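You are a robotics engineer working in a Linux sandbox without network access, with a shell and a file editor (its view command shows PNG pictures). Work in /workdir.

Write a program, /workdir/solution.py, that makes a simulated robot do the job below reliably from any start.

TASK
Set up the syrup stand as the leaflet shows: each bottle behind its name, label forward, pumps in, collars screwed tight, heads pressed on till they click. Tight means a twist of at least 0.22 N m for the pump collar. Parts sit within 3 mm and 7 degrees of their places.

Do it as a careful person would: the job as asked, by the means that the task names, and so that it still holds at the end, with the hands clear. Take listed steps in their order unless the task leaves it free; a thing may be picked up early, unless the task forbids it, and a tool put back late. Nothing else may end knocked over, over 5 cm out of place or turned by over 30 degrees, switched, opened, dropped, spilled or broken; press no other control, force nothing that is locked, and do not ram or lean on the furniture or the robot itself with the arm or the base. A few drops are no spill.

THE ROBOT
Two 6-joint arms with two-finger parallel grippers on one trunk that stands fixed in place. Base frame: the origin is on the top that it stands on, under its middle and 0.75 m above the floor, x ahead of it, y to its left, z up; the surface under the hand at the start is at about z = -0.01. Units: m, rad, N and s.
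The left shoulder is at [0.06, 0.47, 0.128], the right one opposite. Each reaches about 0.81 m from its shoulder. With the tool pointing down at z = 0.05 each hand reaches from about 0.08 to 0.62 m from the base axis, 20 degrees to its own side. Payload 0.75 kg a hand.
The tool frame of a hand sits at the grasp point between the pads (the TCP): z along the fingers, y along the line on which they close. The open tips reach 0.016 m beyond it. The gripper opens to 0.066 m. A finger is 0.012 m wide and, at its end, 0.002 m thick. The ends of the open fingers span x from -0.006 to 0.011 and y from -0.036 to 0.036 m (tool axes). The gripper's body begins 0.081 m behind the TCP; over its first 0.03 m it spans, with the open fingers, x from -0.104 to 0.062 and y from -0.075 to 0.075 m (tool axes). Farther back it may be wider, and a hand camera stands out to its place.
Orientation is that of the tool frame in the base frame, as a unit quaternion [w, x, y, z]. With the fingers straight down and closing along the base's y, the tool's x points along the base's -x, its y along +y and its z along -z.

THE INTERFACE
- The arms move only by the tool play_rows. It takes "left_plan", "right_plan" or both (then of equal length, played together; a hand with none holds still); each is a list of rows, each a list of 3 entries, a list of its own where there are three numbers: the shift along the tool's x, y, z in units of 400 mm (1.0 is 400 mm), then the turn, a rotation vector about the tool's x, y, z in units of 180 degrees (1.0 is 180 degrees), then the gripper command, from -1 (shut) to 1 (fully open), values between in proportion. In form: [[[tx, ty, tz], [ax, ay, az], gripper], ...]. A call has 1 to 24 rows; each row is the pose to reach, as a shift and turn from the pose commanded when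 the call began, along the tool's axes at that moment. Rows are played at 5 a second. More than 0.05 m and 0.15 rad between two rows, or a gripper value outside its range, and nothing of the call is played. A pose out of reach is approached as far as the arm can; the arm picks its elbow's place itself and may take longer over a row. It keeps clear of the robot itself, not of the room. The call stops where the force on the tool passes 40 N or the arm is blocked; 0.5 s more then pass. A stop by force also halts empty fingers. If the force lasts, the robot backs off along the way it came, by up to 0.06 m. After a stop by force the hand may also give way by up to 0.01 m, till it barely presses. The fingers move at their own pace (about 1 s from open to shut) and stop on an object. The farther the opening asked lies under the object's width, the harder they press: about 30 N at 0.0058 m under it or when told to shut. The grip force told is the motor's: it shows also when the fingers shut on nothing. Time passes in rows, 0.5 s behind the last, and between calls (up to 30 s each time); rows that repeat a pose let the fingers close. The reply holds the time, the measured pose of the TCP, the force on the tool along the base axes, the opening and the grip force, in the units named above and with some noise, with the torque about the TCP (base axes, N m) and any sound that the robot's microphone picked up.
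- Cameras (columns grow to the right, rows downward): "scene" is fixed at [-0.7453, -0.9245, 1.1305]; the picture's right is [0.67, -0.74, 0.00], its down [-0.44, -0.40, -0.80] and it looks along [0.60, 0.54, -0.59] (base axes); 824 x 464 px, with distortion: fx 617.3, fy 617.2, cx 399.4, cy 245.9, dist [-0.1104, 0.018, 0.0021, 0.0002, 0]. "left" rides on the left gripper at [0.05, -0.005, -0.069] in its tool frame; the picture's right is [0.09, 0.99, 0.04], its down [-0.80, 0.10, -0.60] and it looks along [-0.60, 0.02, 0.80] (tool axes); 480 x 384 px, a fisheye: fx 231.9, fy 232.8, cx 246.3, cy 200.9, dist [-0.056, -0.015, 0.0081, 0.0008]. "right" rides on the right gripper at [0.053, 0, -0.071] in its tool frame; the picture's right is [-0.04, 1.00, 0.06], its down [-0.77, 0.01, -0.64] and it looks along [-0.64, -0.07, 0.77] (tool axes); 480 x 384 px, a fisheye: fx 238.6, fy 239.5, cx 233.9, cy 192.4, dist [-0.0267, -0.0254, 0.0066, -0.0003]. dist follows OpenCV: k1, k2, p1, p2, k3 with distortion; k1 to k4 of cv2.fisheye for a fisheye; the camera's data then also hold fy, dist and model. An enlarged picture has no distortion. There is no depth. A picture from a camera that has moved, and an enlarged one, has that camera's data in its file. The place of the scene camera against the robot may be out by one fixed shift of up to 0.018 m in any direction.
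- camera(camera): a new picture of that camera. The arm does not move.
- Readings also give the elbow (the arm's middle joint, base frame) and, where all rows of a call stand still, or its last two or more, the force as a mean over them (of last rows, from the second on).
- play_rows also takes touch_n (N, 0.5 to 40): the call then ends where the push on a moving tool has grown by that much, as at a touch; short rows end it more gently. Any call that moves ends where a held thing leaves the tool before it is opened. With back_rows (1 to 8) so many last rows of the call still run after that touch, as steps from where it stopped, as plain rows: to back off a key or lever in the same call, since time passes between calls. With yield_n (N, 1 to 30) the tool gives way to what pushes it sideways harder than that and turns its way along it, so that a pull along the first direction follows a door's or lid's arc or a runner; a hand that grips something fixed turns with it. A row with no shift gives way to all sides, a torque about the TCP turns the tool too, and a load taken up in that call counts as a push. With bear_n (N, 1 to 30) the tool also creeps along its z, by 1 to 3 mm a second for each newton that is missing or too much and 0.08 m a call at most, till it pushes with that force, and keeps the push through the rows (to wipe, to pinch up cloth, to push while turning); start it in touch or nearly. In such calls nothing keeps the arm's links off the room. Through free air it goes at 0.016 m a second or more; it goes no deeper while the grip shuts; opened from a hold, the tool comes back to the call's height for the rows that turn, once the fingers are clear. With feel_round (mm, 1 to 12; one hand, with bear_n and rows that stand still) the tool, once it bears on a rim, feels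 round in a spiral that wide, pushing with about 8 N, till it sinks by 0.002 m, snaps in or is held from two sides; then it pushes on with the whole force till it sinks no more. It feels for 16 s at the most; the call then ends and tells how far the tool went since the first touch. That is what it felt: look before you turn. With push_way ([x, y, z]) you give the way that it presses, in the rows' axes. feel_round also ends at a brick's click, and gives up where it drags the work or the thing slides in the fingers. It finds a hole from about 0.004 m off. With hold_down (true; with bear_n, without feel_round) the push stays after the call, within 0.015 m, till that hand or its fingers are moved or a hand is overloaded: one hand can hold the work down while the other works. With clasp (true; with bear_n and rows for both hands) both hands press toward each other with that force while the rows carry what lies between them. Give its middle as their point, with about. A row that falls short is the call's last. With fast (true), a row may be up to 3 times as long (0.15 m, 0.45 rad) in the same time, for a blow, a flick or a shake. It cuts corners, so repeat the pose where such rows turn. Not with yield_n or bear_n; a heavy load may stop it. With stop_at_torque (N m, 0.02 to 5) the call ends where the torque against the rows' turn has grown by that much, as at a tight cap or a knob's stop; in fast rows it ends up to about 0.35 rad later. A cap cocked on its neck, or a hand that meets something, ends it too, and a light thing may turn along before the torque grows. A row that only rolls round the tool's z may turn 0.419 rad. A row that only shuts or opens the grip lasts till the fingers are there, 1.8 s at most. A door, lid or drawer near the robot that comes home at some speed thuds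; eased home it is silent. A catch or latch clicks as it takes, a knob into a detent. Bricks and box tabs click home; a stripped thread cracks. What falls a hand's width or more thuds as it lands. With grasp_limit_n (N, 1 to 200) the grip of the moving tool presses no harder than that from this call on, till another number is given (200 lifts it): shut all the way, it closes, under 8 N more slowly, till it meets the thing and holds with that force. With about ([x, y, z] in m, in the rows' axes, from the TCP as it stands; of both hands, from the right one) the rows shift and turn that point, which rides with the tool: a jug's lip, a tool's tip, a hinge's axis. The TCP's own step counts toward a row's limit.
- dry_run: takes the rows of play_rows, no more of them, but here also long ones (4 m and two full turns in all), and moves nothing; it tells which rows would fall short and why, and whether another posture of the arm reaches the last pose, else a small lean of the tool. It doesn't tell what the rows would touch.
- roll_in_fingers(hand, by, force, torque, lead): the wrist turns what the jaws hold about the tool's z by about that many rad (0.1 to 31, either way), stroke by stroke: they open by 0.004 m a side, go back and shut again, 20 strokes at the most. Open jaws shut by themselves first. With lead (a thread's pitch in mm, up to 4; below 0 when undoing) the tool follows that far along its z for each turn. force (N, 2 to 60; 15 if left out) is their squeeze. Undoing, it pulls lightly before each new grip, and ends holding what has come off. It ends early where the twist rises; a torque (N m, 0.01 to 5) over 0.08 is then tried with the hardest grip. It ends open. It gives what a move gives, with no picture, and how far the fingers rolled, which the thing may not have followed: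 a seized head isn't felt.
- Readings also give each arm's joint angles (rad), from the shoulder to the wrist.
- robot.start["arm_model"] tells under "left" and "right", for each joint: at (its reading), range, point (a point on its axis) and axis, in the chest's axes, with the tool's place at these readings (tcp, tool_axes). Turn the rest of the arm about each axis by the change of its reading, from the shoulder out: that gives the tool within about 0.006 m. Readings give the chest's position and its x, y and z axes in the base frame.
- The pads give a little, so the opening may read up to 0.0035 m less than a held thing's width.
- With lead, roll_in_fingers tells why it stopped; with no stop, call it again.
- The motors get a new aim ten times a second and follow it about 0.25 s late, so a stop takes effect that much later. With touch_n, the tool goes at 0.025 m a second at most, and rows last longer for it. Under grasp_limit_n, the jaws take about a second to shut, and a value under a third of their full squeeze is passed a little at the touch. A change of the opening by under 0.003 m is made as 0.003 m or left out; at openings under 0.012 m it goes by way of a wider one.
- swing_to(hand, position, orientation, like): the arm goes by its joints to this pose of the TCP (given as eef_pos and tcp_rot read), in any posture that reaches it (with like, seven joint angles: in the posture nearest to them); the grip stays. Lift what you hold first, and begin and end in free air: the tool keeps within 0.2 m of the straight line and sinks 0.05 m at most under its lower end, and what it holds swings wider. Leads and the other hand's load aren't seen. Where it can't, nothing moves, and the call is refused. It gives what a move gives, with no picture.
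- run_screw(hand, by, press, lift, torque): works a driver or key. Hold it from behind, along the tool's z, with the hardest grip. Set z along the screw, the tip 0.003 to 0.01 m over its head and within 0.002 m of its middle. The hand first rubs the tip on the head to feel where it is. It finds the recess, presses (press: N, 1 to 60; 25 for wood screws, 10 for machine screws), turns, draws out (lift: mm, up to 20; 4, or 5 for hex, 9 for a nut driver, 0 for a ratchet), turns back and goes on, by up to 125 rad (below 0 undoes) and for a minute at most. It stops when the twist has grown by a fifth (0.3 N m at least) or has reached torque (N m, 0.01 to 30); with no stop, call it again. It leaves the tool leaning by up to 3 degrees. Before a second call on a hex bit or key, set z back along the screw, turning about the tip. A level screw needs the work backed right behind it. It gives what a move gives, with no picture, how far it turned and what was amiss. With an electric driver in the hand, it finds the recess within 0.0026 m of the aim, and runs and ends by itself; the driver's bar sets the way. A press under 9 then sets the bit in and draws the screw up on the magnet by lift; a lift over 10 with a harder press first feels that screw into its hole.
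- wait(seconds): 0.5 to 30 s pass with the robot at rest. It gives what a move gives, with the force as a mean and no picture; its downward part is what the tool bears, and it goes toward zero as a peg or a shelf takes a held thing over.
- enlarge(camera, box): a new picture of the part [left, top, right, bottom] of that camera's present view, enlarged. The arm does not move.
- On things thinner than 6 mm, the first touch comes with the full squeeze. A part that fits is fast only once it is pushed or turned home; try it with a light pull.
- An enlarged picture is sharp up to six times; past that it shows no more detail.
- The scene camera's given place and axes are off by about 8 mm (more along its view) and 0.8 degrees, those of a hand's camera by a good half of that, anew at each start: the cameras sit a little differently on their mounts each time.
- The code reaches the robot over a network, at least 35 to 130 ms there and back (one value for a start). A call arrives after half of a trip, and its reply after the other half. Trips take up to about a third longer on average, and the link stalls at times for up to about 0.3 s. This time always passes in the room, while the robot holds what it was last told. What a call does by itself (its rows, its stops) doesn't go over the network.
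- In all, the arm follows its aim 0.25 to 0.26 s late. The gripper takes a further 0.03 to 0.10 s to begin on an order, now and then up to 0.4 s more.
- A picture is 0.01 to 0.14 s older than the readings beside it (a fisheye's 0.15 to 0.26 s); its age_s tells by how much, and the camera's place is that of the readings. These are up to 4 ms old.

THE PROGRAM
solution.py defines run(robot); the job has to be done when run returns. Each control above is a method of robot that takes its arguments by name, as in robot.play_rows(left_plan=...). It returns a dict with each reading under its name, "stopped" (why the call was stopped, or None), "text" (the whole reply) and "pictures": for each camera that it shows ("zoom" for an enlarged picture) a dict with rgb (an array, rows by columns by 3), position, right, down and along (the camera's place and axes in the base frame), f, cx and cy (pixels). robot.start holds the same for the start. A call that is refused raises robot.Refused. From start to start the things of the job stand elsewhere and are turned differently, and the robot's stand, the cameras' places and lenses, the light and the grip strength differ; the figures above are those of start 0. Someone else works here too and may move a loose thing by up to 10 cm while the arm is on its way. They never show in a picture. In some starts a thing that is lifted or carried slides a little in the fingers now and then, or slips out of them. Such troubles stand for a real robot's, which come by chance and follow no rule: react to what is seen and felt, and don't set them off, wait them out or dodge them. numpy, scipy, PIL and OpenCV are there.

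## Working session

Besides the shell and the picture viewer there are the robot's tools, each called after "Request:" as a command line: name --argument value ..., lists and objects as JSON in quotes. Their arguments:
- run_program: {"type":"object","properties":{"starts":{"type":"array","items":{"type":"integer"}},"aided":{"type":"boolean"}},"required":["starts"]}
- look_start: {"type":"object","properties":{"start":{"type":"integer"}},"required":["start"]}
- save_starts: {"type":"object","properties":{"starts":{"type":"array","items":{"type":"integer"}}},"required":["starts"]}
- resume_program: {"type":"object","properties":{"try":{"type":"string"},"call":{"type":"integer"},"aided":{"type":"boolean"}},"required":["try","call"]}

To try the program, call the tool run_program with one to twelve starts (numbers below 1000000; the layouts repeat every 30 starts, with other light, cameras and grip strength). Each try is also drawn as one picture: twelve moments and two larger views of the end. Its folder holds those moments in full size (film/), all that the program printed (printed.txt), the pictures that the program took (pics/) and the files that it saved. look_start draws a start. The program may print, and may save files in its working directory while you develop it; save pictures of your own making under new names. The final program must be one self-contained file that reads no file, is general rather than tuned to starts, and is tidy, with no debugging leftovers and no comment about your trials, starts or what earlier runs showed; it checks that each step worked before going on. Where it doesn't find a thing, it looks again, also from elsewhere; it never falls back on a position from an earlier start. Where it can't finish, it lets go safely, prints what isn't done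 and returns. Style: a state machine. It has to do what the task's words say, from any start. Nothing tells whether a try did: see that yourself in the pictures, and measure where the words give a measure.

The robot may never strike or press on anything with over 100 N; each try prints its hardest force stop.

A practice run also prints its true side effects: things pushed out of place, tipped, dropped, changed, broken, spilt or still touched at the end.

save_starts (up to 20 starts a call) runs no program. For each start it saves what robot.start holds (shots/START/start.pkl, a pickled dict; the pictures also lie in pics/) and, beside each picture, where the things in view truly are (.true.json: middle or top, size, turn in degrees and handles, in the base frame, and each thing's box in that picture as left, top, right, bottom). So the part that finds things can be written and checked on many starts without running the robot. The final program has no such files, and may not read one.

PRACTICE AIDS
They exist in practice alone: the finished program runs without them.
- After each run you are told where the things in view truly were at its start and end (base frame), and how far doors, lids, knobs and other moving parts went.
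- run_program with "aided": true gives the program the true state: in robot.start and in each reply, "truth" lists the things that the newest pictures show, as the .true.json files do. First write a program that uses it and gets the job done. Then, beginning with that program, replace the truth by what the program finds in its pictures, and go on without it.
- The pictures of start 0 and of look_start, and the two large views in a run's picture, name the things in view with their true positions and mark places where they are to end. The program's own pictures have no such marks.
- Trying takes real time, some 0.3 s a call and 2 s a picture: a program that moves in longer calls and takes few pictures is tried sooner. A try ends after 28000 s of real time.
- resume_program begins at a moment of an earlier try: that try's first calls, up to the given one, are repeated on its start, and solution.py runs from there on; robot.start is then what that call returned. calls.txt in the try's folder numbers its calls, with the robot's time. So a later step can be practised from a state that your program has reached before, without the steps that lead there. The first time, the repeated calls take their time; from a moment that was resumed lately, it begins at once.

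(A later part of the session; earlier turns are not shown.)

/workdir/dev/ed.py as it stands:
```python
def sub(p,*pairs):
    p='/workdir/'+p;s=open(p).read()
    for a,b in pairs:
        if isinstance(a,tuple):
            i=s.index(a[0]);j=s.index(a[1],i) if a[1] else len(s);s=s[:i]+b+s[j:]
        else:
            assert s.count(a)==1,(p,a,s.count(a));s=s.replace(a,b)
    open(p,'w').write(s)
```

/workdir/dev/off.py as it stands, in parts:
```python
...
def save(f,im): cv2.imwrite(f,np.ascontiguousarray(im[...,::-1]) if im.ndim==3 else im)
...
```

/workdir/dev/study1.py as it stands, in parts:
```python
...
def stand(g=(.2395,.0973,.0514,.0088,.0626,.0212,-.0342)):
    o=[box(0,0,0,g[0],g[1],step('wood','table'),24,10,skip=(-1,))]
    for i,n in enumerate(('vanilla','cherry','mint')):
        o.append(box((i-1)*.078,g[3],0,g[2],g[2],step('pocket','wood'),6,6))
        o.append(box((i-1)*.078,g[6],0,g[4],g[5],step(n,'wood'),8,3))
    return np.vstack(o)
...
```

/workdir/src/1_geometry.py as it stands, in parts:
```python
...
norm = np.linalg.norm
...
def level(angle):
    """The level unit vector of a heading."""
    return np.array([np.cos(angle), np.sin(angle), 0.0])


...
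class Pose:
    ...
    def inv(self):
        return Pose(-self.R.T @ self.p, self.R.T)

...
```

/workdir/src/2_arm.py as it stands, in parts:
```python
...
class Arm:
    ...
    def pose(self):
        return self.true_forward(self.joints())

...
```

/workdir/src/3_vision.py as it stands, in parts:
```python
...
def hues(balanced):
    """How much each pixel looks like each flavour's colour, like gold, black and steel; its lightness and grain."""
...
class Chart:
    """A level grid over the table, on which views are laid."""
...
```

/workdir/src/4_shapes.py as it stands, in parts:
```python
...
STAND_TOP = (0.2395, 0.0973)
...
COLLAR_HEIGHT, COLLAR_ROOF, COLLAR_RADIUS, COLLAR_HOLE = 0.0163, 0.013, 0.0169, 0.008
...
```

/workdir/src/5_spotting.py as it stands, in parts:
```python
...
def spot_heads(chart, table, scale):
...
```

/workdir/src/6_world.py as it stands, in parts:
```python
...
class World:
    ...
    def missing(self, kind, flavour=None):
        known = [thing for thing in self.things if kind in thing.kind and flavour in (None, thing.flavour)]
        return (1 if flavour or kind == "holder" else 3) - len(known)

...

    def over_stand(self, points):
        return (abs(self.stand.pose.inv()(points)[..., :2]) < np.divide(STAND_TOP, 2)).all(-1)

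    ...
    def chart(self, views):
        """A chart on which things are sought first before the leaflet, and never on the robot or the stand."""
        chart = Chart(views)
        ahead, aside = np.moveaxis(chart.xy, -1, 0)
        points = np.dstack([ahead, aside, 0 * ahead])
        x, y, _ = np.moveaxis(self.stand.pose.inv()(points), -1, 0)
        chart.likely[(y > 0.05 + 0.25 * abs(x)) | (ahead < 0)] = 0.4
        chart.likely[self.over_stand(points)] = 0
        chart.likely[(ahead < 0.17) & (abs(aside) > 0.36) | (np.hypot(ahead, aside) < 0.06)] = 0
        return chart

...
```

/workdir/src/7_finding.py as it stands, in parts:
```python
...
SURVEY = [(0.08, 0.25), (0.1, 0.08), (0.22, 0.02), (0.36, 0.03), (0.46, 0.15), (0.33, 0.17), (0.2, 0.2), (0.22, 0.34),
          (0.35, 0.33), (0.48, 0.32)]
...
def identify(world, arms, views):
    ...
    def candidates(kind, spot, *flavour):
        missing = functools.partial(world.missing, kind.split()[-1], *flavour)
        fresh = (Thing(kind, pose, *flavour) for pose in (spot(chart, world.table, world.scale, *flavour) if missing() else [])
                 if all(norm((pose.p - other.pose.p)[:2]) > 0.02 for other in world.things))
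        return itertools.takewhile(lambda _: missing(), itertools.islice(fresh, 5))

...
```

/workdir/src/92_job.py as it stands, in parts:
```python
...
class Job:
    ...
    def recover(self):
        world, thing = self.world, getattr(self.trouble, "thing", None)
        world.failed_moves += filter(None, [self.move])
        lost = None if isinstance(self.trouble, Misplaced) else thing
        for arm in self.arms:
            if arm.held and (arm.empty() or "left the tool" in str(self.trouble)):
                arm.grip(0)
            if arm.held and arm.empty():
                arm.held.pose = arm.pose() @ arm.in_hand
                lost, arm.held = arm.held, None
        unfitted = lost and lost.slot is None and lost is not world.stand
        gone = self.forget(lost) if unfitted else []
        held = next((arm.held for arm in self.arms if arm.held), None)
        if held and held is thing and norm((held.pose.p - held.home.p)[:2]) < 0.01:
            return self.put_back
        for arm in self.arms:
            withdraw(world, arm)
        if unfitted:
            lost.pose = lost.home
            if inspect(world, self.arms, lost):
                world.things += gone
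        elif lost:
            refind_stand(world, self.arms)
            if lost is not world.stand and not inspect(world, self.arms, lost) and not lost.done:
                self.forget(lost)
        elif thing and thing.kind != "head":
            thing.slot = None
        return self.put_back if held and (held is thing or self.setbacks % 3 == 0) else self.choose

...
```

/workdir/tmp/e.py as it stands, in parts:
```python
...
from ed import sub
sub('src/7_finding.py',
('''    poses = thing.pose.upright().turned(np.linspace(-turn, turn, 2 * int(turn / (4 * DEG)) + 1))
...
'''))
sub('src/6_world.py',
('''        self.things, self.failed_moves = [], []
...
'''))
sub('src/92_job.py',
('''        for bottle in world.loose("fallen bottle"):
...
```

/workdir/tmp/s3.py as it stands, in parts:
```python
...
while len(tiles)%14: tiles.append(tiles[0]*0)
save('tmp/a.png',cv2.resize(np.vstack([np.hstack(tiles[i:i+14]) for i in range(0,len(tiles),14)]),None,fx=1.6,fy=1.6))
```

```bash
cd /workdir && cat > tmp/s8.py <<'EOF'
import sys,os,time; sys.path.insert(0,'dev')
from sol import *
from multiprocessing import Pool
cv2.setNumThreads(1)
D=pickle.load(open('tmp/charts.pkl','rb'));D=[d for i,d in enumerate(D) if (d['run'][4:],d['tour']) not in [(e['run'][4:],e['tour']) for e in D[:i]]]
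pk=Chart.peaks
def p2(self,*a):
    r=pk(self,*a);self.last=r;return r
Chart.peaks=p2
def one(i):
    d=D[i];ch=Chart([]);ch.likely=d['likely'];tb,k=d['table'],d['scale']
    ch.layers[tb+k*COLLAR_HEIGHT]=hues(d['ims']['low'].astype(float));o=d['run'][9:]
    for f,n in((spot_collars,'collar'),(spot_heads,'head')):
        ps=f(ch,tb,k);P=np.array([t['centre'][:2] for t in d['T'] if n in t['name']])
        o+=' | '+' '.join(f"{s*1e2:.0f}{'+' if norm(P-p([0,-.0145*(n=='head'),0])[:2],axis=1).min()<.02 else '-'}" for (s,_),p in zip(ch.last,ps[:5]))
    return o
with Pool(2) as p: print('\n'.join(p.map(one,range(len(D)))))
EOF
python3 tmp/s8.py; for r in runs/03[35]_*; do awk '/SEARCH/{s=1} /TAKE/{exit} s&&/measure/{k=($3=="pump"||$3=="head"||$3=="collar")?$3:$4; ok=($0~/True/)?"T":"F"; c[k ok]++} END{for(x in c) if(x~/F$/) printf "%s=%d ",x,c[x]}' $r/out.txt | sed "s|^\(.\)|${r#runs/} \1|;s|\(.\)$|\1\n|"; done
```

```text
31 | 100+ 100+ 100+ | 119+ 117+ 91+ 63- 61-
32 | 100+ 100+ 100+ | 118+ 103+ 96+ 54- 37-
33 | 100+ 100+ 100+ | 110+ 110+ 77+ 72- 61-
30 | 100+ 100+ 100+ | 119+ 112+ 111+ 51- 49-
34 | 100+ 100+ 100+ | 121+ 120+ 116+ 63- 59-
35 | 100+ 100+ 100+ | 103+ 98+ 97+ 58- 55-
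36 | 100+ 100+ 100+ | 115+ 98+ 63- 61- 59-
37 | 100+ 100+ 100+ | 110+ 110+ 66+ 60- 55-
38 | 100+ 100+ 100+ | 119+ 118+ 108+ 52- 52-
39 | 95+ 94+ 91+ | 114+ 110+ 108+ 69- 47-
40 | 100+ 100+ 100+ | 120+ 118+ 77+ 61- 54-
41 | 100+ 100+ 100+ | 106+ 102+ 83+ 52- 50-
42 | 100+ 100+ 100+ | 114+ 112+ 105+ 56- 53-
43 | 100+ 100+ 99+ | 107+ 106+ 100+ 64- 53-
44 | 100+ 100+ 100+ | 117+ 114+ 106+ 58- 55-
45 | 100+ 100+ 100+ | 110+ 106+ 70+ 51- 49-
46 | 100+ 100+ 100+ | 117+ 113+ 105+ 63- 60-
47 | 100+ 100+ 100+ | 115+ 114+ 99+ 54- 50-
48 | 100+ 100+ 100+ | 116+ 113+ 110+ 63- 49-
49 | 100+ 100+ 99+ | 121+ 121+ 112+ 72- 60-
50 | 100+ 100+ 100+ | 111+ 105+ 102+ 43- 42-
51 | 100+ 100+ 99+ | 116+ 112+ 97+ 55- 52-
52 | 93+ 92+ 91+ | 112+ 112+ 103+ 51- 46-
53 | 100+ 99+ 99+ | 117+ 111+ 108+ 53- 49-
54 | 100+ 98+ 98+ | 117+ 114+ 76+ 64- 51-
55 | 100+ 100+ 100+ | 119+ 114+ 113+ 60- 55-
56 | 100+ 100+ 100+ | 106+ 97+ 93+ 58- 57-
57 | 100+ 100+ 100+ | 108+ 107+ 89+ 56- 49-
58 | 100+ 99+ 98+ | 121+ 116+ 114+ 59- 58-
59 | 100+ 99+ 99+ | 118+ 102+ 97+ 51- 49-
60 | 94+ 94+ 94+ | 120+ 117+ 116+ 59- 48-
61 | 100+ 100+ 100+ | 120+ 116+ 93+ 65- 54-
62 | 97+ 92+ 90+ | 115+ 115+ 107+ 56- 56-
63 | 100+ 100+ 100+ | 112+ 108+ 74- 74+ 64-
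65 | 100+ 100+ 100+ | 113+ 107+ 106+ 51- 50-
67 | 100+ 100+ 100+ | 112+ 109+ 61- 58+ 48-
68 | 100+ 100+ 100+ | 122+ 121+ 115+ 57- 52-
71 | 100+ 100+ 100+ | 110+ 110+ 97+ 53- 50-
65 | 100+ 100+ 100+ | 113+ 108+ 102+ 60- 54-
035_start61 pumpF=6 
035_start63 headF=2 
035_start65 pumpF=54 
035_start67 headF=2 
```

```bash
cd /workdir && cat > tmp/s9.py <<'EOF'
import sys,os,time; sys.path.insert(0,'dev')
from sol import *
D=pickle.load(open('tmp/charts.pkl','rb'));D={d['run'][9:]:d for d in D}
pk=Chart.peaks
def p2(self,*a):
    r=pk(self,*a);self.last=r;return r
Chart.peaks=p2
ims=[]
for n in sys.argv[1:]:
    d=D[n];ch=Chart([]);ch.likely=d['likely'];tb,k=d['table'],d['scale'];ch.layers[tb+k*COLLAR_HEIGHT]=hues(d['ims']['low'].astype(float))
    ps=spot_heads(ch,tb,k);im=cv2.resize(np.clip(d['ims']['low']*170,0,255).astype(np.uint8),None,fx=1.3,fy=1.3)
    for s,xy in ch.last:
        i,j=((xy-ch.low)/ch.cell*1.3).astype(int);cv2.putText(im,str(int(s*100)),(int(j)+8,int(i)-8),0,.4,(255,0,0));cv2.circle(im,(int(j),int(i)),1,(255,0,0),-1)
    ims.append(im)
save('tmp/a.png',np.vstack([np.hstack(ims[:2]),np.hstack(ims[2:])]))
EOF
python3 tmp/s9.py 36 67 63 45
```

```text
(no output)
```

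View /workdir/tmp/a.png

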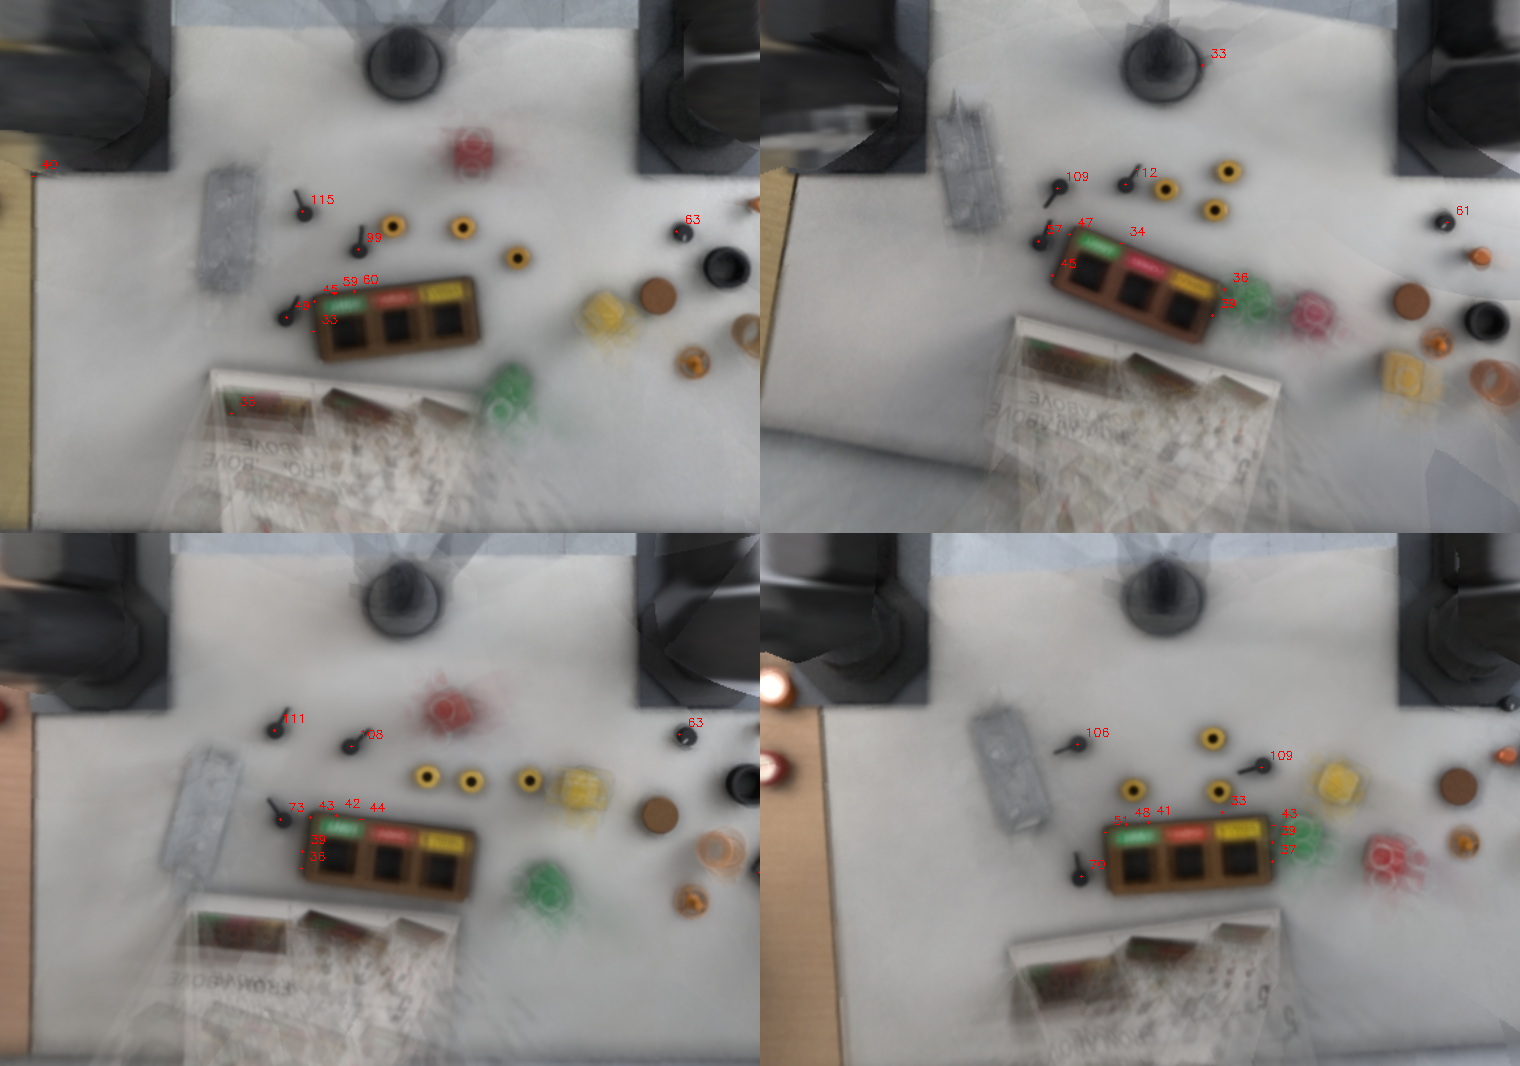

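```bash
cd /workdir && grep -n "over_stand" src/*; python3 - <<'EOF'
import sys; sys.path.insert(0,'dev')
from ed import sub
sub('src/6_world.py',('''    def over_stand(self, points):
        return (abs(self.stand.pose.inv()(points)[..., :2]) < np.divide(STAND_TOP, 2)).all(-1)''','''    def over_stand(self, points, rim=0.0):
        return (abs(self.stand.pose.inv()(points)[..., :2]) < np.divide(STAND_TOP, 2) + rim).all(-1)'''),
('chart.likely[self.over_stand(points)] = 0','chart.likely[self.over_stand(points, 0.01)] = 0'))
sub('src/7_finding.py',('itertools.islice(fresh, 5))','itertools.islice(fresh, missing() + 4))'))
sub('src/92_job.py',('''        world.failed_moves += filter(None, [self.move])
''','''        world.failed_moves += filter(None, [self.move])
        self.tours = self.tours or [SURVEY + 0.04 * level(self.setbacks + 1)[:2]]
'''))
EOF
cat src/8_handling.py src/91_screwing.py
```

```text
src/6_world.py:71:    def over_stand(self, points):
src/6_world.py:78:            sunk = self.over_stand(thing.pose.p) * (self.stand.pose.p[2] - thing.pose.p[2])
src/6_world.py:96:        chart.likely[self.over_stand(points)] = 0
# ------------------------------------------------------------ planning grips

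PINCH = np.array([0.0035, 0, 0.010])
ALL_ROUND = range(0, 360, 15)
# height and width where the pads meet it; headings and pitches of the tool (degrees, the best pitch first);
# straight way up that the hand needs where it is taken and where it is fitted; harmless slide in the fingers
Handle = collections.namedtuple("Handle", "height width headings pitches rise_from rise_to slide")
HANDLES = {
    "bottle": Handle(0.058, 2 * BOTTLE_HALF, (0, 90, 180, 270), (15, 25, 5, 35, 45), 0.08, 0.036, 0.01),
    "fallen bottle": Handle(0.028, 2 * BOTTLE_HALF, (90, 270), (45, -38, 38, -30, 52, -45, 15, 0), 0.08, 0.08, 0.01),
    "pump": Handle(0.1175, 0.0151, ALL_ROUND, (20, 30, 10, 40, 50, 58, 66), 0.115, 0.115, 0.006),
    "collar": Handle(0.008, 2 * COLLAR_RADIUS, ALL_ROUND, (10, 20, 0, 30), 0.04, 0.065, 0.004),
    "head": Handle(0.013, 2 * HEAD_RADIUS, (60, 75, 90, 105, 120, 240, 255, 270, 285, 300), (10, 20, 0, 30), 0.04, 0.04, 0.0055),
}
Move = collections.namedtuple("Move", "merit arm thing hold target slot", defaults=[None])


class GripPlanner:
    """Finds how a thing is best held so that it can be both taken and set down."""

    def __init__(self, world, arms, thing, slot=None):
        self.world, self.arms, self.thing, self.handle = world, arms, thing, HANDLES[thing.kind]
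        mates = [other for other in world.things if other is thing or slot is not None and other.slot == slot]
        self.at_source, self.at_target = ({arm: Obstacles(world, arm, without) for arm in arms} for without in ([thing], mates))
        self.hand = hand_points(open_gap(world, thing))
        self.bulk = self.hand[self.hand[:, 2] < (0.007 if thing.kind == "pump" else np.inf)]
        self.known = {}

    def hold(self, azimuth, pitch):
        """The tool's pose in the thing's frame."""
        R = tool_rot(azimuth * DEG, pitch * DEG)
        return Pose(self.world.scale * self.handle.height * EZ - R @ PINCH, R)

    def merit(self, obstacles, tool, rise):
        """From 0 to 1, how easily and freely the tool comes straight down to a pose; below 0 if it can't."""
        arm, key = obstacles.arm, (obstacles, rise, *np.round(np.r_[tool.p, tool.R[:, 0], tool.R[:, 2]], 3))
            merit = min(arm.ease(tool), arm.ease(tool.raised(rise)) + 0.02, 0.3) / 0.27 - 0.1
            if tool(self.hand)[:, 2].min() < self.world.table - 4 * MM:
                merit = -1
            if merit > 0:
                room = min(obstacles.clearance(tool.raised(height), self.bulk) for height in (0, rise / 2, rise))
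                merit = min(merit, (room - 3 * MM) / 0.012, 10 * (1 - arm.strain(tool, self.thing.weight)))
            self.known[key] = merit

    def best(self, source, target, rise):
        """The best move from one pose to another, or None. A round thing may end turned."""
        turns = ALL_ROUND if self.thing.kind in ROUND else [0]
        targets, best = [target @ Pose(R=rz(turn * DEG)) for turn in turns], None
        for (rank, pitch), arm, azimuth in itertools.product(enumerate(self.handle.pitches), self.arms, self.handle.headings):
            hold = self.hold(azimuth, pitch)
            failures = sum(move.arm is arm and abs(move.hold.tilt - hold.tilt) < DEG for move in self.world.failed_moves)
            most = (1 - 0.08 * rank) * 0.8 ** failures**2
            if best and best.merit >= most:
                continue
            taking = self.merit(self.at_source[arm], source @ hold, self.handle.rise_from)
            for end in targets if taking > 0 else []:
                setting = self.merit(self.at_target[arm], end @ hold, rise)
                merit = most * (min(taking, setting) + taking * setting) / 2
                if setting > 0 and (not best or merit > best.merit):
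                    best = Move(merit, arm, self.thing, hold, end)
        return best

    def stops(self):
        """Poses in which the thing can be left on free places of the table, the best place first."""
        world, obstacles, points = self.world, self.at_source[self.arms[0]], self.world.points(self.thing.kind)
        places = np.array(list(itertools.product(np.arange(0.1, 0.36, 0.02), np.arange(-0.24, 0.25, 0.02), [world.table])))
        room = np.minimum(obstacles.distance(places + 0.01 * EZ), 0.075) - 0.03 * abs(places[:, 1] - world.stand.pose.p[1] / 2)
        for _ in range(8):
            if room.max() < 0.045:
                return
            place = places[room.argmax()]
            room[norm(places - place, axis=1) < 0.05] = 0
            for stop in Pose(place).turned([0] if self.thing.kind in ROUND else np.arange(0, 360, 30) * DEG):
                if obstacles.distance(stop(points)).min() > 0.008:
                    yield stop

    def relay(self, target):
        """The best first move to a free place of the table from which the target can be reached, or None."""
        best = None
        for stop in self.stops():
            second = self.best(stop, target, self.handle.rise_to)
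            first = second and self.best(self.thing.pose, stop, self.handle.rise_from)
            if first and (not best or first.merit * second.merit > best.merit):
                best = first._replace(merit=first.merit * second.merit)
                if best.merit > 0.85:
                    break
        return best


def choose_move(world, arms, kind, slots):
    """The next move of a part toward one of the slots, which are tried in their order."""
    moves, pairs = [], []
    for slot in slots:
        seat = world.seat(kind, slot)
        for thing in world.loose(kind):
            if thing.flavour in (None, world.order[slot]):
                planner = GripPlanner(world, arms, thing, slot)
                move = planner.best(thing.pose, seat, planner.handle.rise_to)
                moves += [move._replace(slot=slot)] if move else []
                pairs.append((planner, seat))
        if any(move.merit > 0.2 or kind == "pump" for move in moves):
            break
    else:
        relays = filter(None, (planner.relay(seat) for planner, seat in pairs if kind != "pump"))
        moves += [move._replace(merit=move.merit / 4) for move in itertools.islice(relays, 1)]
    for bottle in [] if moves else world.loose("fallen bottle"):
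        moves += righting_moves(world, arms, bottle)
    if not moves:
        raise Trouble(f"no {kind} can be brought to its place")
    return max(moves, key=lambda move: move.merit)


def righting_moves(world, arms, bottle):
    """Moves that stand a fallen bottle on a free place, or else lay it so that it can be stood up."""
    planner = GripPlanner(world, arms, bottle)
    targets = [stop @ world.lying.inv() for stop in planner.stops()]
    moves = [planner.best(bottle.pose, target, planner.handle.rise_to) for target in targets]
    return list(filter(None, moves if any(moves) else map(planner.relay, targets[:12:2])))


def open_gap(world, thing):
    return min(world.scale * HANDLES[thing.kind].width + 0.018, FULL_GAP)


# ------------------------------------------------------------------ handling


class Lost(Trouble):
    """A thing isn't where it was thought to be."""

    def __init__(self, thing, how):
        super().__init__(f"the {thing} {how}")
        self.thing = thing


class Misplaced(Lost):
    """A thing is in sight, but doesn't sit as it should."""


def headroom(world, thing):
    """How far the tool has to rise from its hold on a thing for the fingers to be over it."""
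    return world.points(thing.kind)[:, 2].max() - world.scale * HANDLES[thing.kind].height + 0.022


def grasps(world, arm, thing):
    """Whether the fingers' gap is that of the thing."""
    return abs(arm.gap() + MM - world.scale * HANDLES[thing.kind].width) < 4 * MM


def take(world, move):
    """Grips a thing, lifts it a little and sees that it follows."""
    arm, thing, handle, above = move.arm, move.thing, HANDLES[move.thing.kind], headroom(world, move.thing)
    arm.opening = FULL_GAP
    approach(world, arm, (thing.pose @ move.hold).raised(above))
    if not measure(world, thing, close_view(world, arm, thing, 0.014), 0.012):
        raise Lost(thing, "is not where it was")
    thing.home, tool = thing.pose, thing.pose @ move.hold
    arm.opening = open_gap(world, thing)
    arm.move(tool.raised(above - 0.008))
    arm.settle(tool.raised(above - 0.008), PINCH, 1.5 * MM)
    arm.move(tool.raised(5 * MM), 0.008)
    arm.settle(tool, PINCH, 0.6 * MM, 4)
    arm.grip(0)
    if not grasps(world, arm, thing):
        raise Lost(thing, "is not in the fingers")
    arm.held, arm.in_hand = thing, move.hold.inv()
    arm.move(arm.pose().raised(0.06 if thing.kind == "pump" else 0.02), 0.008)
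    if check_hold(world, arm) > handle.slide:
        raise Misplaced(thing, "has slid in the fingers")
    if thing.kind == "pump":
        arm.move(tool.raised(handle.rise_from), 0.01)


def check_hold(world, arm):
    """Measures how the held thing sits in the fingers, where it may have slid and swung. Gives how far it has slid."""
    thing, scale = arm.held, world.scale
    if arm.empty():
        raise Trouble(f"the {thing} has left the fingers")
    view = close_view(world, arm, thing, 0.012)
    outline = pump_outline if thing.kind == "pump" else world.outline(thing)
    guess, closing = view.tool @ arm.in_hand, view.tool.R[:, 1]
    axes = np.array([np.cross(closing, guess.R[:, 2]), closing, guess.R[:, 2]])
    spread = [3 * MM, MM, 3 * MM, 0.3 * DEG, 2 * DEG, {"bottle": 0.2 * DEG, "head": 3 * DEG}.get(thing.kind, 1e-4)]
    fits = [Fit(outline, scale, [view], guess, spread, 2 * MM, axes.T)]
    pinch, twists = view.tool @ Pose(PINCH), np.arange(-24, 25, 8) * DEG if thing.kind == "head" else [0]
    for drop in (0, 0.015, 0.03):
        for swing in np.arange(-14, 15, 2) * DEG if fits[0].match < 0.9 else []:
            poses = (pinch @ Pose(R=rotm(swing * EY)) @ pinch.inv() @ guess).raised(-drop).turned(twists)
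            fits.append(Fit(outline, scale, [view], *search(outline, scale, view, poses, 0.011, 1, axes[::2]), spread, 2 * MM, axes.T))
        fit = max(fits, key=lambda fit: fit.match + 0.06 * (fit is fits[0]))
        if fit.match > 0.8:
            break
    if fit.match < (0.4 if thing.kind == "collar" else 0.55):
        raise Misplaced(thing, "can't be made out in the fingers")
    before, arm.in_hand = arm.in_hand, view.tool.inv() @ fit.pose
    return norm(arm.in_hand.inv()(PINCH) - before.inv()(PINCH))


def let_go(world, arm):
    """Opens the fingers and draws them up from the thing."""
    arm.relax()
    thing, tool = arm.held, arm.pose()
    thing.pose, arm.held = (tool @ arm.in_hand).upright(), None
    arm.grip(open_gap(world, thing))
    arm.move(arm.drawn_in(tool.raised(headroom(world, thing))), 0.01)


def set_down(world, arm, target):
    """Stands the held thing on the table, or a pump in its holder."""
    hover = target.raised(HANDLES["pump"].rise_from if arm.held.kind == "pump" else 0.03) @ arm.in_hand.inv()
    off = arm.off(hover, arm.in_hand.p)
    if norm(off[:2]) > 0.01 or norm(off[3:]) > 20 * DEG:
        approach(world, arm, hover)
        with contextlib.suppress(Misplaced):
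            check_hold(world, arm)
    arm.lower(target.raised(-0.01) @ arm.in_hand.inv(), arm.in_hand.p, 2.0, 6 * MM, free=0.02)


def sight(world, arm, pump, hover):
    """Measures a pump in the stand from near the hover pose, looking past the fingers and their load."""
    marks = pump.pose(world.scale * np.outer((PUMP_STEP - 0.01, PUMP_HEIGHT), EZ))
    bodies = finger_pieces(arm.gap()) + [arm.in_hand(body) for body in world.bodies(arm.held.kind)]
    screens = [cv2.convexHull(project(arm.lens, arm.mount().inv()(body)).astype(np.float32)) for body in bodies]
    obstacles, points = Obstacles(world, arm), carried_points(world, arm)
    for tip, ahead, aside, up in sorted(itertools.product(range(5), range(4), range(-2, 3), range(4)), key=norm):
        pose = hover @ Pose(PINCH, rotm(-EY * tip * 8 * DEG)) @ Pose(0.015 * np.array([-ahead, aside, 0]) - PINCH)
        pose = pose.raised(0.02 * up + 0.002 * tip)
        pixels = project(arm.lens, (pose @ arm.mount()).inv()(marks))
        margin = min(-cv2.pointPolygonTest(screen, tuple(pixel), True) for screen in screens for pixel in pixels)
        if (margin > 0.15 * arm.lens["f"] and in_sight(arm, pose, marks[0]) and arm.ease(pose) > 0
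                and obstacles.clearance(pose, points) > 3 * MM and plan_travel(world, arm, pose)):
            approach(world, arm, pose)
            return measure(world, pump, close_view(world, arm, pump, 0.012), 0.01, tilt=DEG)
    raise Trouble(f"the pump can't be seen past the {arm.held}")


def peck(world, arm, seat, height, rim, depth, spacing, push=2.0):
    """Brings the held thing down past a narrow place, trying all round its aim. Gives the seat as found.

    The narrow place meets the thing at a height on it. Rim over its seat it is borne unless it fits; depth lower it is in.
    """
    for number in range(24):
        aim = seat.moved(spacing * np.sqrt(number) * level(2.4 * number))
        goal, point = aim.raised(rim - depth) @ arm.in_hand.inv(), arm.in_hand(height * EZ)
        arm.settle(goal.raised(depth + 4 * MM), point, tries=2)
        if arm.lower(goal, point, push, free=depth + 2 * MM) < 1.5 * MM:
            return aim
        arm.nudge(goal, point, arm.off(goal, point)[2] + depth + 4 * MM, learn=0.2)
        if number % 4 == 0:
            check_hold(world, arm)
    raise Trouble(f"the {arm.held} doesn't go in")


def fit_bottle(world, arm, slot, target):
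    """Stands the held bottle in its pocket."""
    rim = world.scale * POCKET_DEPTH
    approach(world, arm, target.raised(rim + 0.014) @ arm.in_hand.inv())
    check_hold(world, arm)
    if not measure(world, world.stand, close_view(world, arm, world.stand, 0.005), 0.008, 4 * DEG):
        raise Lost(world.stand, "is not where it was")
    seat = peck(world, arm, world.pocket(slot), 0, rim, 7 * MM, 0.6 * MM)
    if arm.lower(seat.raised(-0.01) @ arm.in_hand.inv(), arm.in_hand.p, 4.0) > 0.016:
        raise Trouble("the bottle doesn't go down in its pocket")


def fit_pump(world, arm, slot, target):
    """Lowers the held pump into its bottle."""
    bottle, scale = world.fitted("bottle", slot), world.scale
    approach(world, arm, target.raised(scale * PUMP_SEAT + 0.012) @ arm.in_hand.inv())
    check_hold(world, arm)
    if in_sight(arm, arm.pose(), bottle.pose.p) and not measure(world, bottle, close_view(world, arm, bottle, 0.008), 0.008, 4 * DEG):
        raise Lost(bottle, "is not where it was")
    goal = Pose(world.seat("pump", slot).p, target.R) @ arm.in_hand.inv()
    arm.settle(goal.raised(scale * PUMP_SEAT + 0.008), arm.in_hand.p, 1.5 * MM)
    arm.move(goal.raised(scale * PUMP_SEAT - 0.012), 0.008)
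    if -arm.off(goal, arm.in_hand.p)[2] > scale * PUMP_SEAT - 0.006:
        raise Trouble("the pump's tube misses the bottle")
    arm.move(goal.raised(0.045), 0.008)
    if arm.lower(goal.raised(-0.01), arm.in_hand(0.08 * EZ), 3.0, 6 * MM, free=0.05) > 0.016:
        raise Trouble("the pump doesn't go down in the bottle")


def fit_collar(world, arm, slot, target):
    """Lowers the held collar over the pump onto the bottle's thread."""
    pump, scale = world.fitted("pump", slot), world.scale
    tip = scale * (PUMP_HEIGHT - COLLAR_SEAT)
    if not sight(world, arm, pump, target.raised(tip + 0.012) @ arm.in_hand.inv()):
        raise Lost(pump, "is not where it was")
    check_hold(world, arm)
    rim = scale * (PUMP_STEP - COLLAR_SEAT - COLLAR_ROOF)
    seat = Pose(pump.pose(scale * PUMP_STEP * EZ), target.R).raised(scale * (COLLAR_SEAT - PUMP_STEP))
    goal = seat @ arm.in_hand.inv()
    arm.move(goal.raised(tip + 0.01), 0.008)
    arm.settle(goal.raised(tip + 0.006), arm.in_hand.p, 1.5 * MM)
    arm.move(goal.raised(rim + 6 * MM), 0.006)
    seat = peck(world, arm, seat, scale * COLLAR_ROOF, rim, 6 * MM, 0.5 * MM)
    arm.lower(seat @ arm.in_hand.inv(), arm.in_hand.p, 4.0)


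def press(arm, goal, point, most):
    """Pushes down ever harder, till a click is heard or a point of the tool sinks to the goal or drifts aside."""
    for push in range(8, most + 1, 2):
        off = arm.off(goal, point)
        if arm.link.clicked() or off[2] > 0 or norm(off[:2]) > 3 * MM or norm(arm.reading("contact_force")) > 33:
            break
        arm.nudge(goal, point, -MM, push=push, learn=0)


def fit_head(world, arm, slot, target):
    """Pushes the held head onto the pump's tip till it clicks or the fingers slide."""
    pump, socket = world.fitted("pump", slot), world.scale * HEAD_SOCKET
    if not sight(world, arm, pump, target.raised(socket + 0.014) @ arm.in_hand.inv()):
        raise Lost(pump, "is not where it was")
    seat = world.seat("head", slot)
    arm.move(seat.raised(socket + 0.012) @ arm.in_hand.inv(), 0.008)
    check_hold(world, arm)
    arm.link.sounds = ""
    seat = peck(world, arm, seat, 0, socket, 0.5 * socket, 0.6 * MM, push=10.0)
    press(arm, seat.raised(-MM) @ arm.in_hand.inv(), arm.in_hand.p, 26)
    arm.in_hand = arm.pose().inv() @ seat


def press_head(world, arms, head):
    """Presses on a head's top with the tips of both fingers, as upright as may be, till it clicks."""
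    planner, top = GripPlanner(world, arms, head, head.slot), world.scale * HEAD_HEIGHT * EZ

    def tips(pitch):
        """The point of the fingertips that bears: their middle, or their lower edge."""
        return np.array([FINGER[0, 2] if pitch else FINGER[0, 1:3].mean(), 0, FINGER[0, 0]])

    def hold(azimuth, pitch):
        R = tool_rot(azimuth * DEG, pitch * DEG)
        return head.pose.upright() @ Pose(top - R @ tips(pitch), R)

    arm, azimuth, pitch = max(itertools.product(arms, ALL_ROUND, (0, 4, 8, 14, 20, 30)),
                              key=lambda way: min(planner.merit(planner.at_target[way[0]], hold(*way[1:]), 0.015), 0.1) - way[2] / 400)
    make_room(world, arms, arm)
    arm.opening = FULL_GAP
    approach(world, arm, hold(azimuth, pitch).raised(0.015))
    if not measure(world, head, close_view(world, arm, head, 0.01), 0.006, tilt=2 * DEG):
        raise Lost(head, "is not on the pump")
    goal, point = hold(azimuth, pitch), tips(pitch)
    arm.grip(0.012)
    arm.settle(goal.raised(0.006), point, 0.6 * MM)
    arm.lower(goal.raised(-0.008), point, 4.0, 3 * MM, free=0.012)
    press(arm, goal.raised(-0.008), point, 30)
    arm.relax()
    arm.move(goal.raised(0.015), 0.008)
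    arm.grip(FULL_GAP)
    return arm


# ------------------------------------------------------------------ screwing

STROKE_STEP = 7.5
# Twists as the wrist reads them, with its own friction: the collar has met its seat; it is tight, with a margin.
SEATED_TWIST, TIGHT_TWIST = 0.12, 0.38


def gauge_collar(world, arm, slot):
    """Measures a collar on its pump. Gives how much higher it stands than when it is tight."""
    pump, collar, scale = world.fitted("pump", slot), world.fitted("collar", slot), world.scale
    view = close_view(world, arm, pump, 0.012)
    if not measure(world, pump, view, 0.008, tilt=DEG):
        raise Lost(pump, "is not where it was")
    heights = np.arange(PUMP_SEAT, PUMP_STEP, 0.25 * MM)
    near_side = COLLAR_HOLE * level(heading(pump.pose.inv()(view.camera.p))) + heights[:, None] * EZ
    _, green, blue = np.log(sample(view.rgb, view.pixels(pump.pose(scale * near_side))) + 8).T
    fading = -gaussian_filter1d(green - blue, 3, order=1)
    if fading.max() < 0.04:
        raise Lost(collar, "is not on the pump")
    foot = heights[fading.argmax()] - COLLAR_HEIGHT
    collar.pose = Fit(fitted_collar_outline, scale, [view], Pose(pump.pose(scale * foot * EZ)),
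                      [MM, MM, 0.1 * MM, 1e-4, 1e-4, 1e-4], 1.5 * MM).pose
    return scale * (foot - COLLAR_SEAT)


def plan_stroke(world, arms, collar):
    """An arm, and its holds along the longest turn that it can give a collar, with the tool as upright as may be."""
    planner, strokes = GripPlanner(world, arms, collar, collar.slot), []
    for pitch, arm in itertools.product((0, 8, 16, 24, 32, -8), arms):
        holds, last = [], np.zeros(6)
        for azimuth in np.arange(360, -360, -STROKE_STEP):
            hold = planner.hold(azimuth, pitch)
            tool = Pose(collar.pose.p) @ hold
            q, free = arm.inverse(tool), planner.merit(planner.at_target[arm], tool, 0.02) > 0.1
            holds = (holds if abs(q - last).max() < 0.5 else []) + [hold] if free else []
            strokes.append((min(len(holds), 44) - abs(pitch) / 2, arm, holds))
            last = q
    _, arm, holds = max(strokes, key=lambda stroke: stroke[0])
    if len(holds) < 6:
        raise Trouble("no arm can turn the collar")
    return arm, holds


def twist(arm):
    """The torque about the upright, by the last joint alone, which has the least friction."""
    axis = arm.forward(arm.joints()).R[:, 2]
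    return arm.reading("ft_torque") @ axis / axis[2]


def run_collar_down(world, arm, axis, holds):
    """One stroke with the collar in the fingers. Whether it has met its seat."""
    sinking = world.scale * THREAD_LEAD * STROKE_STEP / 360
    poses = [axis.raised(-number * sinking) @ hold for number, hold in enumerate(holds)]
    stopped = arm.follow(poses[1:], push=2.0, learn=0, stop_at_torque=SEATED_TWIST)
    if stopped and "torque" in stopped:
        return True
    arm.insist(stopped)
    return twist(arm) > SEATED_TWIST


def tighten(arm, axis):
    """Turns a seated collar on in small steps, then its bottle back to the middle of its play. Whether it got tight."""
    hold = axis.inv() @ arm.pose()
    for turned in axis.turned(-np.arange(1, 25) * 1.5 * DEG):
        if arm.ease(turned @ hold) < 0:
            break
        arm.insist(arm.follow([turned @ hold], learn=0))
        if twist(arm) > TIGHT_TWIST:
            arm.insist(arm.follow([pose @ hold for pose in turned.turned(np.array([1.5, 3, 4.5]) * DEG)], learn=0))
            return True
    return False


def screw_collar(world, arms, slot):
    """Turns a collar down stroke by stroke till it is tight."""
    collar = world.fitted("collar", slot)
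    arm, holds = plan_stroke(world, arms, collar)
    make_room(world, arms, arm)
    arm.opening = open_gap(world, collar)
    approach(world, arm, Pose(collar.pose.p).raised(0.02) @ holds[0])
    if gauge_collar(world, arm, slot) > THREAD_LENGTH + 5 * MM:
        raise Misplaced(collar, "stands too high")
    for _ in range(4 + int(4 * 360 / STROKE_STEP / len(holds))):
        axis = Pose(collar.pose.p)
        arm.move(axis @ holds[0], 0.008)
        arm.settle(axis @ holds[0], PINCH, 0.7 * MM, 3)
        arm.grip(0)
        if not grasps(world, arm, collar):
            raise Trouble("the fingers don't close on the collar")
        tight = run_collar_down(world, arm, axis, holds) and tighten(arm, axis)
        arm.grip(open_gap(world, collar))
        reached = min(range(len(holds)), key=lambda number: norm(arm.readings_for(axis @ holds[number]) - arm.joints()))
        arm.insist(arm.follow([axis @ hold for hold in holds[reached::-1] + holds[:1]]))
        if gauge_collar(world, arm, slot) < 2 * MM and tight:
            return arm.move(arm.pose().raised(0.02), 0.008)
        if tight:
            break
    raise Trouble("the collar doesn't run down its thread")
```

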